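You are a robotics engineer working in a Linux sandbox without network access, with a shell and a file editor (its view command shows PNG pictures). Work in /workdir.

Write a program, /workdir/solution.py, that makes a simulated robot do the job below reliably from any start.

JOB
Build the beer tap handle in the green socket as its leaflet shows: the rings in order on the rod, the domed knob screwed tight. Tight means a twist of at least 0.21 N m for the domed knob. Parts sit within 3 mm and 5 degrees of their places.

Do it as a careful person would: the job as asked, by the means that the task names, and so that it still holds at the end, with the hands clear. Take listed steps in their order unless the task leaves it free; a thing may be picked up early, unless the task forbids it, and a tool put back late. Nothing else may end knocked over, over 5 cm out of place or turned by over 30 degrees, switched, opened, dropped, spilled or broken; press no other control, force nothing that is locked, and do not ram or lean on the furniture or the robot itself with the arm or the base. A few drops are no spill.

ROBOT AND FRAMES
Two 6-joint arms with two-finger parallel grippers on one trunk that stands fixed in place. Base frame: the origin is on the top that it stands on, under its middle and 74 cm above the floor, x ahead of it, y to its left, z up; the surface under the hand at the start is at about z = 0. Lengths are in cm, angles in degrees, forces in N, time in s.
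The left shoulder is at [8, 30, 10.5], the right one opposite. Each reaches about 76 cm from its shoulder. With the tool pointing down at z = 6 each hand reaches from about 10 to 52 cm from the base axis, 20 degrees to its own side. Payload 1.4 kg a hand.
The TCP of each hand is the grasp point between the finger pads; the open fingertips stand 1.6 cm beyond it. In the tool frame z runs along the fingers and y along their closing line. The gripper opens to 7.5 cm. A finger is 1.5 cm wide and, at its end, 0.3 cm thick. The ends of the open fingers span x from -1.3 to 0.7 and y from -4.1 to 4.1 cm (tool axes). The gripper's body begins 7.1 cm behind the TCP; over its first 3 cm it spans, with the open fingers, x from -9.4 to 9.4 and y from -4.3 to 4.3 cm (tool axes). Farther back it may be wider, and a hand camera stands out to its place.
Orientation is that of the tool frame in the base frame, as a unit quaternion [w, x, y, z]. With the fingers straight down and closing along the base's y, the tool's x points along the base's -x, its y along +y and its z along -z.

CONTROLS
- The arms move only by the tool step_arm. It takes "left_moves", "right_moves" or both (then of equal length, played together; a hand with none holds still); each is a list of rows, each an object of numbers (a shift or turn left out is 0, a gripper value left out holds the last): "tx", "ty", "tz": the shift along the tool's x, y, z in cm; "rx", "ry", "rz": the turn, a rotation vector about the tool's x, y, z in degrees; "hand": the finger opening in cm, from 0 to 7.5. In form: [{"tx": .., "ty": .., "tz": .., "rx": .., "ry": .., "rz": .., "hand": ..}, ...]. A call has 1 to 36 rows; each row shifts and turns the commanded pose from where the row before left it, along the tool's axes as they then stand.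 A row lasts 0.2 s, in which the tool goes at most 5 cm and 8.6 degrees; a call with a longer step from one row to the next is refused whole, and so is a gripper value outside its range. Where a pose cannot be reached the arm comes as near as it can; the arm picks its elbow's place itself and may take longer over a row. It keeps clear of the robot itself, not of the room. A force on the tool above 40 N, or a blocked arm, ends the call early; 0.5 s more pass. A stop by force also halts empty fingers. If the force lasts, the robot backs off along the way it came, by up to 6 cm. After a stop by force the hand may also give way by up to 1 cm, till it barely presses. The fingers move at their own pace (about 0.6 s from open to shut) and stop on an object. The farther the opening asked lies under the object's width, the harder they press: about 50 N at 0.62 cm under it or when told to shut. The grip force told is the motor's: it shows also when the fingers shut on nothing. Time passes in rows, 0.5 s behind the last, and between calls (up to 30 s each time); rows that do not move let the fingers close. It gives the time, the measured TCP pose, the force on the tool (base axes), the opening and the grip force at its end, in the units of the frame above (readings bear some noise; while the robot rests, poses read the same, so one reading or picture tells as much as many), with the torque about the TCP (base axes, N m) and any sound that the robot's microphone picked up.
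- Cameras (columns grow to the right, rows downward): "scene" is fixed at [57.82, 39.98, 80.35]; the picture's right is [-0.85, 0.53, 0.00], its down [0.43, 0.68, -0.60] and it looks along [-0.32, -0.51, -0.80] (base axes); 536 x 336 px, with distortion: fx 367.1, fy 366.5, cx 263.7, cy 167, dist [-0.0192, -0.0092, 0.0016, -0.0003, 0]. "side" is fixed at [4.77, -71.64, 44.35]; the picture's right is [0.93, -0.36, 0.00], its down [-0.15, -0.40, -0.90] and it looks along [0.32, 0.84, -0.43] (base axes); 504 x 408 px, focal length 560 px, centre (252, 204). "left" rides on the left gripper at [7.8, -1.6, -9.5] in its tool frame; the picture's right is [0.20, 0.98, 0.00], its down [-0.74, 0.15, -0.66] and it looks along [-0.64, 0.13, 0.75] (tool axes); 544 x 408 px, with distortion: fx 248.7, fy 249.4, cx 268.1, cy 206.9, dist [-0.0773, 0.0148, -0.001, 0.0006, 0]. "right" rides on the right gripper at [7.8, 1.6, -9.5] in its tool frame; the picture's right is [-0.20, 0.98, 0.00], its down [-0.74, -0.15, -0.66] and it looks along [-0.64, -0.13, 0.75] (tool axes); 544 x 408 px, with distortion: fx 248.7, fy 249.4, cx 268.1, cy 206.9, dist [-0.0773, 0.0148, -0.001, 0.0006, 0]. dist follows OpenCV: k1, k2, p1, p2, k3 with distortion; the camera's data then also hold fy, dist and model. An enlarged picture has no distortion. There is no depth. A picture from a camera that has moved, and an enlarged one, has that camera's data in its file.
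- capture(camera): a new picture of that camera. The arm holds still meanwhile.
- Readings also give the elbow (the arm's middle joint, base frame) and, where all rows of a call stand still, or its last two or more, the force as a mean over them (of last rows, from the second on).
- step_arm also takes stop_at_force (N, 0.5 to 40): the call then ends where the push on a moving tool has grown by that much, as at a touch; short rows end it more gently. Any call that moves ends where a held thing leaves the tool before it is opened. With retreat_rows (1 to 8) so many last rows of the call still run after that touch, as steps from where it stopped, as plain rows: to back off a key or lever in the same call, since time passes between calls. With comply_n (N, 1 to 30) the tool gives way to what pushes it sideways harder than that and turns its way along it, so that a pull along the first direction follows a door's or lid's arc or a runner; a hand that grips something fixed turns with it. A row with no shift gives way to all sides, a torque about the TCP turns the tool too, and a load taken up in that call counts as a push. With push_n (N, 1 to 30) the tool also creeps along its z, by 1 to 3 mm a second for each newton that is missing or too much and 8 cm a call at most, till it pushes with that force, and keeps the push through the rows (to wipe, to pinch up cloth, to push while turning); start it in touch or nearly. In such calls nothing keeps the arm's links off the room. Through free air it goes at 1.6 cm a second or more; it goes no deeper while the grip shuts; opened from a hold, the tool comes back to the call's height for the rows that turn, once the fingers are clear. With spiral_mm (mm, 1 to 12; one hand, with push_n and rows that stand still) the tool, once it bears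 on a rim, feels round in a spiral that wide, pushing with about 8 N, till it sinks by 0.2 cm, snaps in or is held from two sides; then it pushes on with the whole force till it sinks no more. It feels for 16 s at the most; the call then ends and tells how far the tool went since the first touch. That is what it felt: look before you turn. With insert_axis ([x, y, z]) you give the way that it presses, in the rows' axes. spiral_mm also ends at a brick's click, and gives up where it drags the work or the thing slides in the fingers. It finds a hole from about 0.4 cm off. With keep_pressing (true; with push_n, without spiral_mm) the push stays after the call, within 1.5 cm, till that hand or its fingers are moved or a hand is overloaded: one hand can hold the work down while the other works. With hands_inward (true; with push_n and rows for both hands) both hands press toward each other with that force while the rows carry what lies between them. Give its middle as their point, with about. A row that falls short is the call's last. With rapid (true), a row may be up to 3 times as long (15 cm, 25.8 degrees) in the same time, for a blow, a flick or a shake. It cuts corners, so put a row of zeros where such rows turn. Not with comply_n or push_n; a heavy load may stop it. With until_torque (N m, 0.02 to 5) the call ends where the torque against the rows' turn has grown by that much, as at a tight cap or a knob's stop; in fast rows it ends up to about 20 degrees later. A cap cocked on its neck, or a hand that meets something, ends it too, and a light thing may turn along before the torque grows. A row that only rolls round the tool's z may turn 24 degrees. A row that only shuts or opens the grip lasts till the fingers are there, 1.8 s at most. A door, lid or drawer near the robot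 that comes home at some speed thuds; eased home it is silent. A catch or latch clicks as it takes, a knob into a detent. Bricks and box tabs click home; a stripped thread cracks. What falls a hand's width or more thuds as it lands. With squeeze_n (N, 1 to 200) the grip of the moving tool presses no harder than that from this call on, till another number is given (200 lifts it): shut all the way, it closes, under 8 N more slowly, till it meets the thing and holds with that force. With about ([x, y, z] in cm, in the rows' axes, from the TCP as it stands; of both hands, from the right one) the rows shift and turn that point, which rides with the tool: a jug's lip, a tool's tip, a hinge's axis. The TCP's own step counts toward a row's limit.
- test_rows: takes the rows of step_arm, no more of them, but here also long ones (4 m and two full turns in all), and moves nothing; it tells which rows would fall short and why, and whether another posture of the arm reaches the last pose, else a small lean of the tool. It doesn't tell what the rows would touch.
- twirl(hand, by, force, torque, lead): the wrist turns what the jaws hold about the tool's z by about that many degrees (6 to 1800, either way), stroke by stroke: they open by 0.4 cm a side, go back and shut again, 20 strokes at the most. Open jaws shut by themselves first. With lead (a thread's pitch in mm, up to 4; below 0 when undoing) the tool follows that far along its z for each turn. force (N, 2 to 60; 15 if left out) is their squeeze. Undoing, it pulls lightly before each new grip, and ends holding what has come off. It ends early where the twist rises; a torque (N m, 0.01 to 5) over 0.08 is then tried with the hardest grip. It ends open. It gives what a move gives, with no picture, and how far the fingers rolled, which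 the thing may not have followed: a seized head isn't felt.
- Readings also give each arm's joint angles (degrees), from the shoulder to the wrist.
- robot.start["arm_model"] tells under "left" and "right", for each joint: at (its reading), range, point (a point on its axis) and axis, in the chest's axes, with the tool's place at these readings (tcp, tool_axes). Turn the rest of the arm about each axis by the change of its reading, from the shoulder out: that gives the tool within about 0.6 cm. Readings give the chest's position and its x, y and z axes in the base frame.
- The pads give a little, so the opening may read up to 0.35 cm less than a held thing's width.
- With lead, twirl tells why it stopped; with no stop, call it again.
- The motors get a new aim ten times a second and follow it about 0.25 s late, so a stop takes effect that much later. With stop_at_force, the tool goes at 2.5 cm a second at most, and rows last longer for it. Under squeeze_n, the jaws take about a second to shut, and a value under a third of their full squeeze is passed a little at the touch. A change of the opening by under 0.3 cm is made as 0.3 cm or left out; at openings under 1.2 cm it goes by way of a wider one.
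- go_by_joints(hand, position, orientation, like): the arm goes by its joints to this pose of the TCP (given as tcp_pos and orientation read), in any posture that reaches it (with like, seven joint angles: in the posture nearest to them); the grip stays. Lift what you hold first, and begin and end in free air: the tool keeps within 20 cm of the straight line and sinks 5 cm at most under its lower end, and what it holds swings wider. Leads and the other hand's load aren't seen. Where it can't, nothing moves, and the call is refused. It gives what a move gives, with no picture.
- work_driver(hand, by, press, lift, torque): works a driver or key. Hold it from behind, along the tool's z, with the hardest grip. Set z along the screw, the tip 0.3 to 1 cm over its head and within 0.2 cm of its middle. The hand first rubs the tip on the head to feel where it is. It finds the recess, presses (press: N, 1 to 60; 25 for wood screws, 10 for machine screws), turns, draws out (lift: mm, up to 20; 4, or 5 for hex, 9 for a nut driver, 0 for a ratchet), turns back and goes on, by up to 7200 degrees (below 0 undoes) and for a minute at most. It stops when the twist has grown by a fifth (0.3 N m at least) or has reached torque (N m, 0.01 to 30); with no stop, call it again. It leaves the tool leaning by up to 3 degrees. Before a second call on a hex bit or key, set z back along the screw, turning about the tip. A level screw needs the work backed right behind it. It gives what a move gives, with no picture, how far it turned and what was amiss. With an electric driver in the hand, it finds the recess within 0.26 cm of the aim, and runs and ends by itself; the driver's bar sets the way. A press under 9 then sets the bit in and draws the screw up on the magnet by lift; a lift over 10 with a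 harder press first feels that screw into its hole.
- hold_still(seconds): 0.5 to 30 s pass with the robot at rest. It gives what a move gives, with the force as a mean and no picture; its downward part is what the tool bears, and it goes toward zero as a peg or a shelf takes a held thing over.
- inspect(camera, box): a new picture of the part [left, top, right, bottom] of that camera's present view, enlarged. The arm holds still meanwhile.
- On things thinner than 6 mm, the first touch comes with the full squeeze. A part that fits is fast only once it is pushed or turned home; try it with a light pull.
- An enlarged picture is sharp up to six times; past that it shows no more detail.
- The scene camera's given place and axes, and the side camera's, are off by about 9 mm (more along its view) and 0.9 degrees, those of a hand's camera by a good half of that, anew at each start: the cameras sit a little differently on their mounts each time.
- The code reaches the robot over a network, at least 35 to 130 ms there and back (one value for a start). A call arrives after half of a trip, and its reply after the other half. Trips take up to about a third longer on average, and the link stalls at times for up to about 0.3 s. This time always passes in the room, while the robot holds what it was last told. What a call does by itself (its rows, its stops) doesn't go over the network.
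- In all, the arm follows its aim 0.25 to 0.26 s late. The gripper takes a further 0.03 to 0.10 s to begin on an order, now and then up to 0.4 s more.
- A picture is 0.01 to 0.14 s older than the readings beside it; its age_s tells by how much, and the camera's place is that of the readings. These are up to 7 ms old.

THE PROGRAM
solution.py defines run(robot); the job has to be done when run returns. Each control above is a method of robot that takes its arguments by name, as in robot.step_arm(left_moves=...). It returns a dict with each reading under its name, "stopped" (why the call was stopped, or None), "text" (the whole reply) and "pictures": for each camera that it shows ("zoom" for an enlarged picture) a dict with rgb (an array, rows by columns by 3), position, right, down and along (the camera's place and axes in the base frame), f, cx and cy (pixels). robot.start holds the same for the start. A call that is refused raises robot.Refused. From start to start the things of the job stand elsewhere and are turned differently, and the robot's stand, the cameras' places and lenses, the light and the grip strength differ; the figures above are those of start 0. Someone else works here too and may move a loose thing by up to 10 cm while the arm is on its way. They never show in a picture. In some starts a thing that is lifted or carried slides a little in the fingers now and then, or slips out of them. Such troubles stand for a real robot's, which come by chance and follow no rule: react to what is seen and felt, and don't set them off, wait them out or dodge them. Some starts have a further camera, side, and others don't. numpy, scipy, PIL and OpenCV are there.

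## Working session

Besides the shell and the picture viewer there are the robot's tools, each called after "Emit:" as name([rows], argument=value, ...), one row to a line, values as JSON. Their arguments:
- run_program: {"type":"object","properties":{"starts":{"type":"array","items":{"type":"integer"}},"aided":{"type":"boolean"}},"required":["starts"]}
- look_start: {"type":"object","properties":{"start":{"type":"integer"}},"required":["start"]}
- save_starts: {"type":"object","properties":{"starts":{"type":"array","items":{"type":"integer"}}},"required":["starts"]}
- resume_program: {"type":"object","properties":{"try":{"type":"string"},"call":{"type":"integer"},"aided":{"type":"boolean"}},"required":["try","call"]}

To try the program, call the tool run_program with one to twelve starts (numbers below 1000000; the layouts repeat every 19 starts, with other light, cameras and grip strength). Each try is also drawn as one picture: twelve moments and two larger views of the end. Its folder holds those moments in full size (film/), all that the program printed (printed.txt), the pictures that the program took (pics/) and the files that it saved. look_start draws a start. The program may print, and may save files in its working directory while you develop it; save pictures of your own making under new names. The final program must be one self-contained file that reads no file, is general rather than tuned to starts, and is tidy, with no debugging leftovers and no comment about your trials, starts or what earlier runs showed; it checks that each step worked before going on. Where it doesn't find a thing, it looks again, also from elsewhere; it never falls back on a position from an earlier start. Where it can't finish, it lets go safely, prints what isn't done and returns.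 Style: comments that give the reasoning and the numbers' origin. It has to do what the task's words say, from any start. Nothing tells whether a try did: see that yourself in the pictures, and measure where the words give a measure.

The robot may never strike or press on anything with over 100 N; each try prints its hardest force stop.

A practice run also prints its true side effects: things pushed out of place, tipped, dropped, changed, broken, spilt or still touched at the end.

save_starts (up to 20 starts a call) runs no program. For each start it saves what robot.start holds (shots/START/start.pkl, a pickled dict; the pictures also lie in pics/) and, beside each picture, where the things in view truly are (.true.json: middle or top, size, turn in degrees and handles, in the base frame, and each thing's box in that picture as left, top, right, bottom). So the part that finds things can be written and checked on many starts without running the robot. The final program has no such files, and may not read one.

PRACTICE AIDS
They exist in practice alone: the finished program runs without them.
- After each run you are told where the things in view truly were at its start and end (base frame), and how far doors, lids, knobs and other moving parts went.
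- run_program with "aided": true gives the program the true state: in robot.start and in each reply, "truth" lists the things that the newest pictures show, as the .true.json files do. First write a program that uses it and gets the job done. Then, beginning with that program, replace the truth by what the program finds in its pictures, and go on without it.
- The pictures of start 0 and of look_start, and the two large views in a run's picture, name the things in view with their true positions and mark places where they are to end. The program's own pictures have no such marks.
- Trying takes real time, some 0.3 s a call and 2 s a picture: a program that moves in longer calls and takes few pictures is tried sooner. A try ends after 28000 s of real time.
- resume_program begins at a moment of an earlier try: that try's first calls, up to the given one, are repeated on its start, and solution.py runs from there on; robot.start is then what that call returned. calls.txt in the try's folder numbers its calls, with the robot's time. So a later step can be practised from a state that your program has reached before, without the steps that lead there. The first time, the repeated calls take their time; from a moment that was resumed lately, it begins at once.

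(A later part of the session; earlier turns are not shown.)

```bash
cd /workdir && sed -n 205,245p src/g_job.py; cat src/d_arm.py
```

```text
        offset = heading(poses(0)[0].R)
        skip = ["rod", "table", "plate", "boss"]
        yaw, merit = self.best_heading(arm, lambda h: poses(h - offset), 5, skip, None if yaws is None else yaws + offset)
        if merit < 0:
            raise Trouble("no free way to hold the rod over the socket")
        hover = poses(yaw - offset)[0]
        arm.load = grip(rectangle(FERRULE, 0))
        self.go(arm, hover, ["rod", "table"])
        arm.settle(hover, 0.1, 3)
        expected, outline = arm.tool() @ grip @ Pose(pivot, EYE), about(foot_outline, pivot)
        view = arm.look((arm.tool() @ grip)(grid([-2, 2], [-2, 2], [0, 5])))
        view.hidden[:] = 0
        fits = []
        for turn in range(-30, 30, 10):
            prior = expected @ Pose(np.zeros(3), spin(turn))
            guess, _ = match(view, outline, [prior], 1.0)
            fits.append(fit([(view, outline)], guess, [0.1, 0.1, 0.15, 0.03, 0.03, 0.15], prior))
        pose, share = max(fits, key=lambda entry: entry[1])
        self.trace("foot", "", view, outline, pose, share)
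        if share < 0.45:
            raise Trouble("the rod's foot is not seen under the hand")
        self.held = arm, ROD, arm.tool().inverse() @ pose @ Pose(-pivot, EYE)

    def set_rod(self, _):
        if not self.held:
            self.take_rod()
        self.over_socket(None)
        for attempt in range(8):
            self.over_socket(self.socket.yaw() + np.arange(-180, 180, 60))     # where the hexagons agree
            arm, _, grip = self.held
            # Later tries vary a little, in case the picture misleads the same way each time.
            off = self.random.normal(0, min(attempt, 2) / 2, 3)
            yaw = (arm.tool() @ grip).yaw()
            yaw += 3 * off[2] - wrap(yaw - self.socket.yaw(), 60)
            top = Pose(self.socket.p + [0.07 * off[0], 0.07 * off[1], SOCKET_TOP + 0.3], spin(yaw)) @ grip.inverse()
            arm.glide(top, 0.6)
            arm.settle(top)
            depth = SOCKET_TOP + 0.3 - ROD_SEAT
            if self.work_in(arm, top, depth + 0.6, 0.3) > depth - 0.4:
                self.room.posts["rod"] = (*self.socket.p[:2], 0.6, TIP_HEIGHT)

# ---------------------------------------------------------------- arms

class Chain:
    """One arm's joints as the robot describes them. All methods take many postures at once."""

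    def __init__(self, start, name):
        model, chest, axes = start["arm_model"][name], np.array(start["chest position"]), np.array(start["chest axes"])
        self.used = [i for i, (low, high) in enumerate(model["range"]) if high > low]
        self.rest = np.radians(model["at"])[self.used]
        self.low, self.high = np.radians(model["range"])[self.used].T
        self.points = np.array(model["point"])[self.used] @ axes + chest
        self.axes = unit(np.array(model["axis"])[self.used] @ axes)
        self.tool = Pose(np.array(model["tcp"]) @ axes + chest,
                         Rotation.from_matrix((np.array(model["tool_axes"]) @ axes).T).as_matrix())

    def frames(self, q):
        """The tool's place and axes, and each joint's axis and a point on it."""
        q = np.atleast_2d(q)
        turns = rot((self.axes * (q - self.rest)[:, :, None]).reshape(-1, 3)).reshape(len(q), 6, 3, 3)
        R, shift = np.tile(EYE, (len(q), 1, 1)), np.zeros((len(q), 3))
        axes, points = np.empty((2, len(q), 6, 3))
        for i in range(6):
            axes[:, i], points[:, i] = R @ self.axes[i], R @ self.points[i] + shift
            R = R @ turns[:, i]
            shift = points[:, i] - R @ self.points[i]
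        return R @ self.tool.p + shift, R @ self.tool.R, axes, points

    def solve(self, p, R, seed=None, frames=None):
        """Joint angles for tool poses, and the degrees left to the nearest joint limit (negative: no reach)."""
        p = np.atleast_2d(p)
        R = np.broadcast_to(R, (len(p), 3, 3))
        if seed is None:                                   # the start posture, swung and rolled towards the pose
            wrist = p + R @ ((self.points[4] - self.tool.p) @ self.tool.R) - self.points[0]
            swing = np.arctan2(wrist[:, 1], wrist[:, 0])
            seed = np.tile(self.rest, (len(p), 1))
            seed[:, 0] = swing * self.axes[0, 2]
            seed[:, 5] = wrap(np.radians(heading(R)) - swing, 2 * np.pi) * self.axes[5, 2]
        q = np.array(np.broadcast_to(seed, (len(p), 6)))
        for _ in range(30):                                # damped Newton steps; a radian counts like 20 cm
            at, turned, axes, points = (frames or self.frames)(q)
            miss = np.c_[p - at, 20 * rotvec(R @ turned.transpose(0, 2, 1))]
            if np.abs(miss).max() < 1e-3:
                break
            J = np.concatenate([np.cross(axes, at[:, None] - points), 20 * axes], 2)
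            step = np.linalg.solve(J @ J.transpose(0, 2, 1) + 0.2 * np.eye(6), J @ miss[:, :, None])[:, :, 0]
            q += step * np.minimum(1, 0.4 / (np.abs(step).max(1, keepdims=True) + 1e-9))
        slack = np.degrees(np.minimum(q - self.low, self.high - q).min(1))
        return q, np.where(np.abs(miss).max(1) < 0.02, slack, -99)


LINK = 4.2               # half the thickness of the arm's links

# A finger's sections along the tool's z: (z, how far back in x, thickness). Measured in the hand cameras' pictures.
FINGER = [(1.6, -0.8, 0.3), (0.5, -1.7, 0.5), (-1.0, -2.8, 0.8), (-2.5, -4.4, 1.4), (-4.0, -6.6, 1.9),
          (-5.5, -9.8, 2.4), (-6.6, -9.8, 2.4)]


def finger_points(side, width):
    return np.vstack([grid(np.linspace(back, 0.55, int((0.55 - back) / 1.5) + 2),
                           side * (width / 2 + np.array([0, thick])), [z]) for z, back, thick in FINGER])


def finger_outline(width):
    """The edges of both fingers that face the hand camera, in the tool's axes."""
    outer = np.array([[0.49, 0.31, 1.6], [0.51, 0.8, -1.25], [0.57, 2.32, -5.0]]) + [0, width / 2, 0]
    inner = np.array([[0.39, 0.06, 1.6], [-0.75, 0.05, 1.6], [-3.19, 0.05, -1.8]]) + [0, width / 2, 0]
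    rows = np.vstack([path(outer, 14), line(outer[0], inner[0], 4), line(*inner[:2], 6), line(*inner[1:], 16)])
    return np.vstack([rows, rows * [1, -1, 1, 1, -1, 1]])


class Arm:
    """Moves one arm in true coordinates, in spite of soft joints and readings that are some degrees off."""

    # How far each joint's command must lead before the joint slides, and how much stiffer than the motor's
    # spring the friction holds until then. Both were measured as command minus reading after moves.
    DEAD_BAND = np.radians([0.3, 0.55, 0.55, 0.42, 0.38, 0.35])
    STICKING = np.array([1.2, 1.8, 1.8, 1.8, 1.6, 1.4])
    # The plausible size of each error that calibration solves for, six numbers each: the joints' zeros, their sag
    # under the hand's weight, their scale, the base's pose (the socket defines the frame) and the camera's mount.
    ERROR_SPREAD = np.array([[0.03] * 6, [0.015] * 6, [0.01] * 6, [2, 2, 0.5, 0.015, 0.015, 0.02],
                             [0.5, 0.5, 0.5, 0.008, 0.008, 0.008]])

    def __init__(self, robot, name):
        self.robot, self.name, self.side = robot, name, 1 if name == "left" else -1
        self.chain = Chain(robot.start, name)
        self.lens = View(robot.start["pictures"][name])
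        self.mount = self.chain.tool.inverse() @ self.lens.pose
        self.errors = np.zeros((5, 6))
        self.sightings = []              # (joints, camera pose as the socket's picture gives it, socket's middle)
        self.tcp_in_camera = None
        self.load = np.zeros((0, 3))     # corner points of what the hand holds, in the tool's axes
        self.bias = np.zeros(6)          # the part of command minus reading that is not friction
        self.read(robot.start)
        self.command = self.q.copy()

    # -- where the hand truly is

    def frames(self, q, errors=None):
        zeros, sag, scale, base, _ = self.errors if errors is None else errors
        p, R, axes, points = self.chain.frames(q)
        weight_at = p + R @ [-4.4, 0, -14]
        moment = (np.cross(weight_at[:, None] - points, -UP) * axes).sum(2) / 30
        p, R, axes, points = self.chain.frames(q + zeros + sag * moment + scale * (q - self.chain.rest))
        stand = Pose(base[:3], EYE).turned(rot(base[3:]), self.chain.points[0] + base[:3])
        return stand(p), stand.R @ R, axes @ stand.R.T, stand(points)

    def tool(self, q=None):
        p, R, _, _ = self.frames(self.q if q is None else q)
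        return Pose(p[0], R[0])

    def true_mount(self, errors=None):
        off = (self.errors if errors is None else errors)[4]
        return Pose(self.mount.p + off[:3], rot(off[3:]) @ self.mount.R)

    def camera(self, q=None):
        return self.tool(q) @ self.true_mount()

    def solve(self, p, R, seed=None):
        return self.chain.solve(p, R, seed, self.frames)

    def bearing(self, point):
        """Degrees from the base's x to the point, seen from the shoulder."""
        return np.degrees(np.arctan2(*(point - self.chain.points[0])[1::-1]))

    def ready(self):
        return len(self.sightings) >= 3 and self.tcp_in_camera is not None

    def calibrate(self):
        """Fits the errors to the sightings of the socket (good to 0.5 mm and 0.25 degrees) and of the fingers."""
        q = np.array([s[0] for s in self.sightings])
        seen_R = np.array([s[1].R for s in self.sightings])
        marks = np.array([s[2] for s in self.sightings])
        in_camera = np.array([pose.inverse()(mark) for _, pose, mark in self.sightings])

        def misfit(x):
            errors = x.reshape(5, 6) * self.ERROR_SPREAD
            mount = self.true_mount(errors)
            p, R, _, _ = self.frames(q, errors)
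            shift = p + np.einsum("nij,nj->ni", R, mount(in_camera)) - marks
            turn = np.degrees(rotvec(seen_R @ (R @ mount.R).transpose(0, 2, 1)))
            fingers = [] if self.tcp_in_camera is None else (mount.inverse().p - self.tcp_in_camera) / [0.02, 0.02, 0.06]
            return np.r_[shift.ravel() / 0.05, turn.ravel() / 0.25, fingers, x]

        best = least_squares(misfit, (self.errors / self.ERROR_SPREAD).ravel(), loss="soft_l1", f_scale=3, max_nfev=15)
        self.errors = best.x.reshape(5, 6) * self.ERROR_SPREAD

    def sight_fingers(self):
        """Finds how the camera sits on the hand from the empty fingers' outline at two openings."""
        sights = []
        for width in (4.0, 7.5):
            self.grip(width)
            view = View(self.robot.inspect(camera=self.name, box=[160, 120, 400, 300])["pictures"]["zoom"])
            view.pose = Pose(np.zeros(3), EYE)
            sights.append((view, lambda eye, rows=finger_outline(self.width): rows))
        given = self.mount.inverse()
        guess, _ = match(*sights[1], [given.shifted([0, 0, d]) for d in np.arange(-1.6, 1.7, 0.4)], 1.5)
        pose, share = fit(sights, guess, [0.5] * 3 + [0.004] * 3, given, spans=(12, 10, 8, 6, 4, 3, 2, 2))
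        if share > 0.5:
            self.tcp_in_camera = pose.p

    # -- pictures

    def look(self, points=None):
        """A picture from the hand camera, enlarged on these points if any are given."""
        if points is None:
            view = View(self.robot.capture(camera=self.name)["pictures"][self.name])
        else:
            self.lens.pose, size = self.camera(), self.lens.size
            pixels = np.clip(self.lens.pixels(points), 0, size)
            low, high = pixels.min(0), pixels.max(0)
            half = size / 2 * np.clip(((high - low) / size).max(), 1 / 6, 0.9)     # sharp up to six times
            middle = np.clip((low + high) / 2, half, size - half)
            box = [int(b) for b in np.r_[middle - half, middle + half]]
            view = View(self.robot.inspect(camera=self.name, box=box)["pictures"]["zoom"])
        read = view.pose @ self.mount.inverse()            # a picture tells the pose with more digits than a reply
        self.q = view.q = self.chain.solve(read.p, read.R, self.q)[0][0]
        view.pose = self.camera()
        view.hidden = self.hand_mask(view)
        return view

    def hand_mask(self, view):
        mask, to_camera = np.zeros(view.hidden.shape, np.uint8), self.true_mount().inverse()
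        body = grid([-9.8, -4, 1], np.linspace(-5.5, 5.5, 5), [-6, -9])
        for points in (finger_points(-1, self.width), finger_points(1, self.width), body, self.load):
            if len(points):
                cv2.fillConvexPoly(mask, cv2.convexHull(view.project(to_camera(points)).astype(np.int32)), 1)
        return cv2.dilate(mask, np.ones((7, 7), np.uint8))

    # -- moving

    def read(self, reply):
        w, x, y, z = reply[self.name + "_orientation"]
        joints = np.radians(reply[self.name + "_joint angles"])[self.chain.used]
        self.q = self.chain.solve(reply[self.name + "_tcp_pos"], Rotation.from_quat([x, y, z, w]).as_matrix(), joints)[0][0]
        self.width = reply[self.name + "_gripper_width"]
        self.force = np.array(reply[self.name + "_wrist_force"])
        self.torque = np.array(reply[self.name + "_torque"])
        self.reply = reply

    def rows(self, commands):
        """The steps of the tool that lead from the present joint command through these."""
        p, R, _, _ = self.chain.frames(np.vstack([self.command, commands]))
        back = R[:-1].transpose(0, 2, 1)
        steps = np.c_[np.einsum("nij,nj->ni", back, np.diff(p, axis=0)), np.degrees(rotvec(back @ R[1:]))]
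        return [dict(zip(("tx", "ty", "tz", "rx", "ry", "rz"), step.tolist())) for step in steps]

    def send(self, commands):
        """Plays joint commands. Raises Trouble if the robot cuts the move short."""
        for batch in np.split(commands, range(36, len(commands), 36)):
            self.call(self.rows(batch))
            self.command = batch[-1]

    def call(self, rows, **options):
        try:
            reply = self.robot.step_arm(**{self.name + "_moves": rows}, **options)
        except self.robot.Refused as refusal:
            raise Trouble(f"a move of the {self.name} arm was refused: {refusal}") from refusal
        self.read(reply)
        if reply["stopped"] or "out of reach" in reply["text"]:
            self.command, self.bias = self.q.copy(), np.zeros(6)       # the robot starts anew from where it stands
            raise Trouble(f"the {self.name} arm stopped short: {reply['stopped'] or 'out of reach'}")

    def grip(self, width, squeeze=200):
        self.call([{"hand": float(width)}, {}, {}], squeeze_n=squeeze)

    def follow(self, postures, free=True):
        """Goes through the postures, each joint's command leading by what its friction takes."""
        lead, before, commands = self.command - self.q - self.bias, self.q, []
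        for q in postures:
            wanted = lead + self.STICKING * (q - before)
            lead, before = np.clip(wanted, -self.DEAD_BAND, self.DEAD_BAND), q
            commands.append(q + self.bias + lead)
        self.send(np.array(commands))
        if free:                         # a joint that slid and still missed shows an offset, such as a load's sag
            slid = np.abs(lead) > 0.99 * self.DEAD_BAND
            self.bias = np.clip(self.bias + 0.7 * slid * (postures[-1] - self.q), -0.03, 0.03)

    def glide(self, pose, pace=1.5, free=True):
        """A straight move, at most pace cm and three times as many degrees a row."""
        now = self.tool()
        turn = rotvec(pose.R @ now.R.T)
        count = int(max(np.linalg.norm(pose.p - now.p), np.degrees(np.linalg.norm(turn)) / 3) / pace) + 1
        part = np.arange(1, count + 1)[:, None] / count
        postures, slack = self.solve(now.p + part * (pose.p - now.p), rot(part * turn) @ now.R, self.q)
        if slack.min() < 0:
            raise Trouble(f"the {self.name} arm cannot reach along the line")
        self.follow(postures, free)

    def settle(self, pose, within=0.04, tries=6):
        """Corrects in free air till the tool is this near the pose; a degree counts like 0.15 cm."""
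        for _ in range(tries):
            now = self.tool()
            if max(np.linalg.norm(pose.p - now.p), 0.15 * np.degrees(np.linalg.norm(rotvec(pose.R @ now.R.T)))) < within:
                return
            self.glide(pose)

    def shake(self, strength=2.0, count=10):
        """A fading tremor about the command. It leaves the joints free of friction, and works a part into a fit."""
        swings = np.r_[np.linspace(strength, 0.1, count) * (-1.0) ** np.arange(count), 0]
        self.send(self.command + swings[:, None] * self.DEAD_BAND)

    # -- keeping clear

    def clearance(self, postures, room, width=None, skip=()):
        """For each posture, the least distance of hand, load and forearm from the things in the room."""
        width = self.width if width is None else width
        camera = self.mount.p + [0.8, 0, -0.9]
        hand = np.vstack([finger_points(-1, width), finger_points(1, width), self.load,
                          grid(np.linspace(-9.4, 0.8, 8), np.linspace(-4.5, 4.5, 7), [-7.1, -9.8]),
                          camera + grid([-1.5, 0, 1.5], [-1.5, 1.5], [-1.5, 0, 1.5]), np.linspace([-1.5, 0, -13], camera, 8)])
        p, R, _, joints = self.frames(postures)
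        back = R.transpose(0, 2, 1)
        forearm = joints[:, 2:3] + np.linspace(0.3, 1, 7)[:, None] * (joints[:, 3:4] - joints[:, 2:3])
        links = np.concatenate([p[:, None] + grid([-4.4], [0], [-12, -15, -18]) @ back, joints[:, 4:5], forearm], 1)
        hand = p[:, None] + hand @ back
        from_shoulder, upper_arm = hand - joints[:, 1:2], joints[:, 2:3] - joints[:, 1:2]
        along = np.clip((from_shoulder * upper_arm).sum(2) / (upper_arm ** 2).sum(2), 0, 1)
        own = np.linalg.norm(from_shoulder - along[..., None] * upper_arm, axis=2).min(1)
        return np.min([room.distance(hand, skip).min(1), room.distance(links, skip).min(1) - LINK, own - LINK - 0.4], 0)

    def may_pass(self, poses):
        """Asks the robot whether it would go through these poses; it knows its own body better than clearance()."""
        postures, _ = self.solve(np.array([pose.p for pose in poses]), np.array([pose.R for pose in poses]))
        return "fall short" not in self.robot.test_rows(**{self.name + "_moves": self.rows(postures)})["text"]

    def route(self, goal, room, skip=()):
        """Postures that lead to goal with 1.5 cm to spare (less only if an end has less), or None."""
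        ends = np.array([self.q, goal])
        need = min(1.5, self.clearance(ends, room, skip=skip).min() - 0.3)

        def free(a, b):
            return self.clearance(np.linspace(a, b, int(np.abs(a - b).max() / 0.03) + 3), room, skip=skip).min() > need

        if free(*ends):
            return list(ends)
        p, R, _, _ = self.frames(ends)
        random = np.random.default_rng(0)
        for attempt in range(200):       # up and over, ever higher and wider, and at times drawn in towards the shoulder
            via = p + random.normal(0, min(attempt / 10, 6), (2, 3))
            via += (self.chain.points[0] - via) * random.uniform(0, 0.4, (2, 1)) * (attempt % 3 == 2)
            via[:, 2] = random.uniform(np.minimum(p[:, 2], 23), np.minimum(p[:, 2] + 4 + attempt, 25))
            via, slack = self.solve(via, R if attempt % 2 else aim(heading(R), 28))
            if slack.min() > 3 and free(ends[0], via[0]) and free(via[1], ends[1]) and free(*via):
                return [ends[0], *via, ends[1]]
        return None

    def travel(self, goal, room, skip=()):
        """Goes to the posture round the things in the room. Tells whether there was a way."""
        way = self.route(goal, room, skip)
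        if way is None:
            return False
        postures = []
        for a, b in zip(way[:-1], way[1:]):
            p, R, _, _ = self.frames(np.linspace(a, b, 21))
            shift = 20 * np.linalg.norm(np.diff(p, axis=0), axis=1).max()
            turn = 20 * np.degrees(np.linalg.norm(rotvec(R[:-1].transpose(0, 2, 1) @ R[1:]), axis=1).max())
            part = np.linspace(0, 1, int(max(shift / 3, turn / 5.5)) + 3)[1:, None]
            part -= 0.04 * np.sin(2 * np.pi * part)        # softer at both ends, a quarter faster between
            postures += list(a + part * (b - a))
        self.follow(np.array(postures))
        return True
```

```bash
cd /workdir && cat src/e_room.py src/f_find.py
```

```text
# ---------------------------------------------------------------- the room

def shade(colour):
    """Brightness, warmth and greenness of a difference of log colours."""
    red, green, blue = np.moveaxis(colour, -1, 0)
    return np.stack([(red + green + blue) / 3, red - blue, green - (red + blue) / 2], -1)


class TopView:
    """A picture redrawn as a map of a level plane, each place's colour taken against its surroundings."""
    CELL = 0.25
    XS, YS = np.arange(2, 66, CELL), np.arange(-56, 56, CELL)

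    def __init__(self, view, z, surroundings):
        self.points = grid(self.XS, self.YS, [z]).reshape(len(self.XS), len(self.YS), 3)
        pixels = view.pixels(self.points)
        self.range = np.linalg.norm(self.points - view.pose.p, axis=2)
        self.shown = view.shows(pixels)
        colour = view.sample(pixels)
        nearest = ndimage.distance_transform_edt(~self.shown[::2, ::2], return_distances=False, return_indices=True)
        coarse = np.uint8(90 * (colour[::2, ::2][tuple(nearest)] - 2.9))
        table = cv2.resize(cv2.medianBlur(coarse, 2 * surroundings + 1), self.shown.shape[::-1]) / 90 + 2.9
        self.shade = shade(colour - table)

    def blobs(self, mask, least, most):
        """The points of each patch of mask whose area lies between least and most."""
        labels, count = ndimage.label(ndimage.binary_opening(mask & self.shown))
        areas = np.bincount(labels.ravel()) * self.CELL ** 2
        return [self.points[labels == i] for i in range(1, count + 1) if least < areas[i] < most]

    def spots(self, apart):
        """Places that stand out from the table while the circle at this distance round them does not; best first."""
        contrast = np.float32(np.linalg.norm(self.shade * [1, 1.4, 1.6], axis=2) * self.shown)

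        def mean(low, high):
            radius = np.hypot(*np.ogrid[-24:25, -24:25]) * self.CELL
            ring = np.float32((radius >= low) & (radius < high))
            part = cv2.filter2D(np.float32(self.shown), -1, ring / ring.sum())
            return cv2.filter2D(contrast, -1, ring / ring.sum()) / np.maximum(part, 0.01), part

        (inner, inner_shown), (outer, outer_shown) = mean(0, apart - 2.3), mean(apart - 0.5, apart + 0.5)
        score = (inner - 1.5 * outer) * (inner_shown > 0.9) * (outer_shown > 0.4) * (self.range < 50)
        peaks = (score == ndimage.maximum_filter(score, 15)) & (score > 0.1)
        return self.points[peaks][np.argsort(-score[peaks])]


class Room:
    """What the arms have to keep clear of: upright posts for known things, a map of heights for all others."""
    XS, YS, ZS = np.arange(0.0, 72), np.arange(-64.0, 64), np.arange(0.5, 45)      # the map's cells, of 1 cm
    FLOOR = grid(XS, YS, [0]).reshape(len(XS), len(YS), 3)

    def __init__(self, arms):
        self.posts = {}                  # name: x, y, radius, height
        self.place_robot(arms)
        self.map = None
        self.least_height = 17.5         # till the rod, the kit's tallest thing, is found, the hands keep above it

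    def place_robot(self, arms):
        """The arms' bases, and the column 6 cm behind their middle, where the calibration puts them."""
        bases = {arm.name + " base": arm.frames(arm.q)[3][0, 0, :2] for arm in arms}
        self.posts.update({name: (*base, 6, 14) for name, base in bases.items()})
        self.posts["column"] = (*np.mean(list(bases.values()), 0) - [6, 0], 6, 60)

    def distance(self, points, skip=()):
        """From the nearest thing. Unless skipped, the table counts as high enough to cover a part that was moved."""
        x, y, z = np.moveaxis(points, -1, 0)
        least = np.full(z.shape, 20.0) if "table" in skip else z - self.least_height
        if self.map is not None:
            cells = [x - self.XS[0], y - self.YS[0], z - self.ZS[0]]
            least = np.minimum(least, ndimage.map_coordinates(self.map, cells, order=1, mode="nearest"))
        for name, (px, py, radius, height) in self.posts.items():
            if name not in skip:
                aside, above = np.hypot(x - px, y - py) - radius, z - height
                outside = np.hypot(np.maximum(aside, 0), np.maximum(above, 0))
                least = np.minimum(least, outside + np.minimum(np.maximum(aside, above), 0))
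        return least

    def chart(self, views_by_arm, centre):
        """Maps what stands round the work at centre."""
        heights = self.coloured_things(views_by_arm, centre)
        for x, y, radius, _ in self.posts.values():                   # these are known better than the map would tell
            heights[np.linalg.norm(self.FLOOR - [x, y, 0], axis=2) < radius + 2.5] = 0
        heights = np.maximum(heights, self.leaflets(sum(views_by_arm, []), centre))
        far = np.linalg.norm(self.FLOOR - centre, axis=2) > 45        # too poorly seen to go low
        heights[far] = np.maximum(heights[far], 14)
        self.map = ndimage.distance_transform_edt(self.ZS > heights[..., None]) - 0.6

    def coloured_things(self, views_by_arm, centre):
        """Heights of the columns of cells that look unlike the table's grey from wherever they are seen."""
        cells = self.FLOOR.reshape(-1, 1, 3) + np.outer(self.ZS[:16], UP)
        table = centre + grid(np.arange(-16, 9, 2), np.arange(-20, 21, 2), [0])
        seen, unlike = np.zeros((2, *cells.shape[:2]))
        for views in filter(None, views_by_arm):                      # each camera has its own colour cast
            grey = np.median(np.vstack([v.sample(v.pixels(table))[v.shows(v.pixels(table))] for v in views]), 0)
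            for view in views:
                pixels = view.pixels(cells)
                seen += view.shows(pixels)
                unlike += view.shows(pixels) & (np.std(view.sample(pixels) - grey, axis=2) > 0.1)
        heights = np.cumprod((unlike >= 2) & (unlike >= 0.8 * seen), 1).sum(1).reshape(self.FLOOR.shape[:2])
        return np.where(heights >= 5, heights, 0)

    def leaflets(self, views, centre):
        """Heights of the leaflets, which lean back by 30 degrees and are 27 cm tall.

        Strip by strip, a leaflet stands at the distance at which all pictures agree on its print.
        """
        feet, slope = centre[0] + np.arange(2, 24, 0.5), np.tan(np.radians(60))
        points = grid(feet, self.YS, np.arange(2, 24, 0.5)).reshape(len(feet) * len(self.YS), -1, 3)
        points[..., 0] += points[..., 2] / slope
        total, squares, count = np.zeros((3, *points.shape[:2]))
        for view in views:
            grey, pixels = view.log.mean(2), view.pixels(points)
            detail = np.clip((cv2.GaussianBlur(grey, (0, 0), 1.2) - cv2.GaussianBlur(grey, (0, 0), 5)) / 0.08, -1, 1)
            value = view.sample(pixels, detail) * view.shows(pixels, 8)
            total, squares, count = total + value, squares + value ** 2, count + view.shows(pixels, 8)
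        shared, own = (ndimage.uniform_filter1d(a.sum(1).reshape(len(feet), -1), 3, 1)
                       for a in ((total ** 2 - squares) / np.maximum(count - 1, 1), squares * (count > 1)))
        agreement = shared / (own + 3)
        foot = ndimage.median_filter(np.where(agreement.max(0) > 0.55, feet[agreement.argmax(0)], feet[-1] + 4), 5)
        return np.clip((self.XS[:, None] + 0.5 - foot) * slope, 0, 27)


# ---------------------------------------------------------------- finding things

CELLS = grid(np.arange(7, 56, 2.0), np.arange(-48, 42, 2.0), [1.0])      # the table within the arms' reach


class Finder:
    """Knows where things are, and moves the hand cameras about to find out."""

    def __init__(self, robot):
        self.robot = robot
        self.right, self.left = self.arms = [Arm(robot, "right"), Arm(robot, "left")]
        self.room = Room(self.arms)
        self.random = np.random.default_rng(0)
        self.socket = self.holder = None                   # their poses on the table
        self.loose = list(PARTS)                           # the parts that are not yet on the rod
        self.things = {}                                   # kind: pose, for those whose place is known
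        self.last_seen = {}                                # kind: where to begin looking for it
        self.pictures = {arm: [] for arm in self.arms}     # whole pictures, for the map

    # -- getting about

    def reach(self, arm, pose, skip=()):
        """Goes to the pose if there is a free way, and tells whether there was."""
        q, slack = arm.solve(pose.p, pose.R)
        return slack[0] >= 0 and arm.travel(q[0], self.room, skip)

    def go(self, arm, pose, skip=()):
        if not self.reach(arm, pose, skip):
            raise Trouble(f"the {arm.name} arm finds no free way")

    def park(self, arm):
        rest = Pose(arm.chain.points[0] * [1, 1, 0] + [19, 7 * arm.side, 22], aim(15 * arm.side, 25))
        if np.linalg.norm(arm.tool().p - rest.p) > 5:
            self.go(arm, rest)

    def use(self, arm):
        """Only one arm is ever out over the work."""
        self.park(self.left if arm is self.right else self.right)

    def viewpoints(self, arm, points, heights, count=600):
        """Free postures with the TCP at these heights from which the points are in sight, nearest ones only."""
        target, mount = points.mean(0), arm.true_mount()
        R = aim(arm.bearing(target) + self.random.uniform(-75, 75, count), self.random.uniform(6, 32, count))
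        arm.lens.pose = mount
        rays = np.einsum("nij,nj->ni", R, arm.lens.rays(self.random.uniform([110, 30], [430, 170], (count, 2))))
        offset = R @ mount.p
        distance = (self.random.uniform(*heights, count) + offset[:, 2] - target[2]) / np.maximum(-rays[:, 2], 0.05)
        p = target - rays * distance[:, None] - offset
        arm.lens.hidden = arm.hand_mask(arm.lens)
        good = arm.lens.shows(arm.lens.pixels((points - p[:, None]) @ R), 8).all(1) & (distance > 8) & (distance < 60)
        if not good.any():
            return []
        q, slack = arm.solve(p[good], R[good])
        free = (slack > 6) & (arm.clearance(q, self.room) > 2.2)
        return list(q[free & (distance[good] < distance[good][free].min(initial=99) + 14)])

    def tour(self, arm, points, heights, count, visited=()):
        """Stops at count viewpoints on the points, as unlike each other and those visited as can be."""
        choices, stops = self.viewpoints(arm, points, heights), []
        for _ in range(min(count, len(choices))):
            gaps = [min([np.linalg.norm(q - other) for other in [*visited, *stops]], default=-np.linalg.norm(q - arm.q))
                    for q in choices]
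            stops.append(choices.pop(int(np.argmax(gaps))))
        self.use(arm)
        while stops:
            if arm.travel(stops.pop(int(np.argmin([np.linalg.norm(q - arm.q) for q in stops]))), self.room):
                yield

    def look_round(self, arm):
        view = arm.look()
        self.pictures[arm].append(view)
        return view

    def chart(self):
        for arm, views in self.pictures.items():
            for view in views:                             # the calibration may have improved since
                view.pose = arm.camera(view.q)
        self.room.place_robot(self.arms)
        self.room.chart(list(self.pictures.values()), self.socket.p)

    # -- the socket, which is screwed down and serves as the fixed mark

    def sight_socket(self, arm, guess, reach):
        """Enlarges the socket and gives its pose as this arm sees it, or None, and the picture."""
        view = arm.look(guess(rectangle(4 + reach / 2, 1)))
        along = unit(guess.p - view.pose.p)
        poses = [Pose(guess.p + k * reach * along, spin(a * reach) @ guess.R)
                 for k in (-0.5, 0, 0.5) for a in (-1.2, 0, 1.2)]
        pose, _ = match(view, socket_outline, poses, reach)
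        pose, share = fit([(view, socket_outline)], pose, [1, 1, 1, 0.1, 0.1, 0.1], spans=(12, 10, 8, 6, 4, 3, 2, 2))
        self.trace("socket", "", view, socket_outline, pose, share)
        return (pose if share > 0.65 else None), view

    def find_socket(self):
        """Looks across the table for a green patch of the plate's size, and checks its outline in an enlargement."""
        for arm, yaw in itertools.product(self.arms, (45, 15, 60, 30)):
            self.use(arm)
            place = arm.chain.points[0] * [1, 1, 0] + [19, -yaw / 8 * arm.side, 22]
            q, slack = arm.solve(place, aim(-yaw * arm.side, 25))
            if slack[0] < 2 or not arm.travel(q[0], self.room):
                continue
            top = TopView(self.look_round(arm), PLATE_TOP, 20)
            boxes = [cv2.minAreaRect(np.float32(blob[:, :2])) for level in (0.04, 0.07, 0.12)   # sheen pales the green
                     for blob in top.blobs(top.shade[..., 2] > level, 25, 130)]
            boxes.sort(key=lambda box: np.abs(np.sort(box[1]) - 2 * PLATE_HALF).sum())
            for (x, y), (a, b), angle in boxes[:4]:
                pose, _ = self.sight_socket(arm, Pose(np.array([x, y, 0]), spin(wrap(angle + 90 * (a > b), 180))), 2.5)
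                if pose is not None and pose.lean() < 12:
                    self.socket = Pose(pose.p * [1, 1, 0], spin(pose.yaw()))
                    self.room.posts.update(plate=(*pose.p[:2], 5.4, 1.1), boss=(*pose.p[:2], 2.0, SOCKET_TOP))
                    return
        raise Trouble("the green socket was not found")

    def calibrate(self, arm, heights, count):
        """Sights the socket from count more postures, and fits the arm's errors to all sightings."""
        wanted = len(arm.sightings) + count
        for _ in range(3):
            visited = [sighting[0] for sighting in arm.sightings]
            for _ in self.tour(arm, self.socket(grid([-4, 4], [-5, 5], [0, 2])), heights, wanted - len(visited), visited):
                if arm.tcp_in_camera is None:
                    arm.sight_fingers()
                pose, view = self.sight_socket(arm, self.socket, 5.0 if len(arm.sightings) < 2 else 2.0)
                if pose is not None:
                    arm.sightings.append((view.q, self.socket @ pose.inverse() @ view.pose, self.socket(1.5 * UP)))
                    arm.calibrate()
                if self.room.map is None:
                    self.look_round(arm)
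            if len(arm.sightings) >= wanted:
                break

    # -- the loose parts

    def note(self, kind, pose):
        for other in [k for k, old in self.things.items() if np.linalg.norm(old.p - pose.p) < 2.5]:
            self.forget(other)
        self.things[kind], self.last_seen[kind] = pose, pose.p
        self.room.posts[kind.name] = (*pose.p[:2], kind.radius, kind.height)

    def forget(self, kind):
        self.things.pop(kind, None)
        self.room.posts.pop(kind.name, None)

    def recognise(self, view, kind, point, reach):
        """The pose of this part if it stands within reach of the point, and how well it fits (over 0.55: it is there)."""
        pose = Pose(point - kind.height / 2 * UP, EYE)
        for slide in (reach, 0.6):
            pose, _ = match(view, kind.outline, [view.set_down(pose, kind.height / 2)], slide)
        pose, share = fit([(view, kind.outline)], view.set_down(pose, kind.height / 2), [0.5, 0.5, 0.25, 0.003, 0.003, 0.001])
        eye = pose.inverse()(view.pose.p)
        near = np.arctan2(eye[1], eye[0])
        top = arc(kind.height * UP * (1 if kind.bore else 0.8), 0.95, 24)
        table = arc(0 * UP, kind.radius + 1.2, 24, near - 2, near + 2)
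        top, table = (np.median(view.sample(view.pixels(pose(rows[:, :3]))), 0) for rows in (top, table))
        odd = np.sum(np.square((shade(top - table) - kind.colour) / [0.3, 0.3, 0.07]))    # light and sheen vary so much
        self.trace("recognise", kind.name, view, kind.outline, pose, share, odd)
        return pose, share - 0.04 * odd - 0.3 * max(abs(pose.p[2]) - 0.5, 0)

    def examine(self, arm, point):
        """Enlarges a spot on the table and notes what stands there."""
        view = arm.look(point + grid([-4.5, 4.5], [-4.5, 4.5], [-1, 2]))
        if self.holder is None:
            guesses = [Pose(point - 1.2 * UP, spin(yaw)) for yaw in range(0, 90, 6)]
            pose = view.set_down(match(view, holder_outline, guesses, 3.0)[0], 1.2)
            pose, share = fit([(view, holder_outline)], pose, [0.5, 0.5, 0.3, 0.003, 0.003, 0.1], spans=(12, 10, 8, 6, 4, 3, 2, 2))
            self.trace("holder", "", view, holder_outline, pose, share)
            if share > 0.58:
                self.holder = pose
                self.room.posts.update(holder=(*pose.p[:2], 3.2, HOLDER_TOP), rod=(*pose.p[:2], 4.5, 17))
                return
        fits = [(*self.recognise(view, kind, point, 2.8), kind) for kind in self.loose]
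        pose, score, kind = max(fits, key=lambda entry: entry[1])
        if score > 0.55:
            self.note(kind, pose)

    def scan(self, arm):
        """Examines the spots that show from where the arm stands and that no known thing explains."""
        view = self.look_round(arm)
        top = TopView(view, 1.2, 10)
        spots = [*top.spots(3.7)[:12], *(top.spots(5.2)[:5] if self.holder is None else [])]
        examined = []
        for point in spots:
            new = all(np.linalg.norm(point - other) > 2 for other in examined)
            if new and self.room.distance(point[None], ["table", "rod", "plate"])[0] > 0.3:
                examined.append(point)
                self.examine(arm, point)
        return view

    def lookout(self, arm, wanted, count=400):
        """The posture that shows most of the wanted weight of the table's cells, and how much that is."""
        base = arm.chain.points[0] * [1, 1, 0]
        bearing, reach = self.random.uniform(-75, 35, count) * arm.side, self.random.uniform(14, 36, count)
        height = np.minimum(self.random.uniform(12, 36, count), self.random.uniform(21, 23, count))
        p = base + reach[:, None] * spin(bearing)[:, :, 0] + np.outer(height, UP)
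        R = aim(bearing + self.random.uniform(-100, 100, count), self.random.uniform(0, 30, count))
        q, slack = arm.solve(p, R)
        good = (slack > 4) & (arm.clearance(q, self.room) > 2)
        arm.lens.pose = arm.true_mount()
        arm.lens.hidden = arm.hand_mask(arm.lens)
        gain = in_plain_view(arm.lens, (CELLS - p[:, None]) @ R) @ wanted * good
        return gain.max(), q[gain.argmax()], arm

    def search(self, found, centre, spread):
        """Scans from ever new places, first round centre and then farther out, till found() holds. Tells if it does."""
        wanted = np.exp(-np.linalg.norm(CELLS - centre, axis=1) / spread) * (self.room.distance(CELLS, ["table"]) > 0)
        for _ in range(20):
            if found():
                return True
            right, left = (self.lookout(arm, wanted) for arm in self.arms)
            gain, posture, arm = left if left[0] > 2 * right[0] and self.left.ready() else right
            self.use(arm)
            if gain > 0 and arm.travel(posture, self.room):
                wanted[in_plain_view(self.scan(arm), CELLS)] *= 0.15
        return found()

    def place_of(self, kind):
        if not self.search(lambda: kind in self.things, self.last_seen.get(kind, self.socket.p), 12):
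            raise Trouble(f"the {kind.name} was not found")
        return self.things[kind]

    # -- the rod

    def fit_rod(self, views):
        """The rod's pose in its holder, whose hole lets it lean by up to 15 degrees."""
        pivot = 0.8 * UP
        outline, middle = about(rod_outline, pivot), self.holder(HOLDER_FLOOR * UP + pivot)
        leans = [rot(np.radians(lean)) for lean in grid(*[np.arange(-15, 15.1, 1.5)] * 2, [0]) if np.linalg.norm(lean) < 16]
        guesses = [match(view, outline, [Pose(middle, R) for R in leans], 0.1)[0] for view in views]
        fits = [fit([(view, outline) for view in views], guess, [0.2, 0.2, 0.1, 0.03, 0.03, 0.001]) for guess in guesses]
        pose, share = max(fits, key=lambda entry: entry[1])
        self.trace("rod", "", views[-1], outline, pose, share)
        return pose @ Pose(-pivot, EYE) if share > 0.5 else None

    def find_rod(self):
        """Looks at the rod from two sides, and from more if that does not settle it."""
        if not self.search(lambda: self.holder is not None, self.socket.p, 15):
            raise Trouble("the rod's holder was not found")
        points, views = self.holder(np.vstack([rectangle(2, 1), rectangle(1.5, 17)])), []
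        for _ in range(3):
            views += [self.right.look(self.holder(np.vstack([rectangle(2, 1), rectangle(3.5, 17)])))
                      for _ in self.tour(self.right, points, (21.5, 23), 2, [view.q for view in views])]
            rod = self.fit_rod(views) if len(views) > 1 else None
            if rod is not None:
                self.room.posts["rod"] = (*rod(ROD_LENGTH / 2 * UP)[:2], 1 + rod.lean() / 7, 17)
                return rod
        raise Trouble("the rod was not seen in its holder")

    def trace(self, *args):
        pass


def in_plain_view(view, points):
    """Whether a part at each of these points would show whole and large enough to be noticed."""
    return view.shows(view.pixels(points), 22) & (np.linalg.norm(points - view.pose.p, axis=-1) < 44)
```

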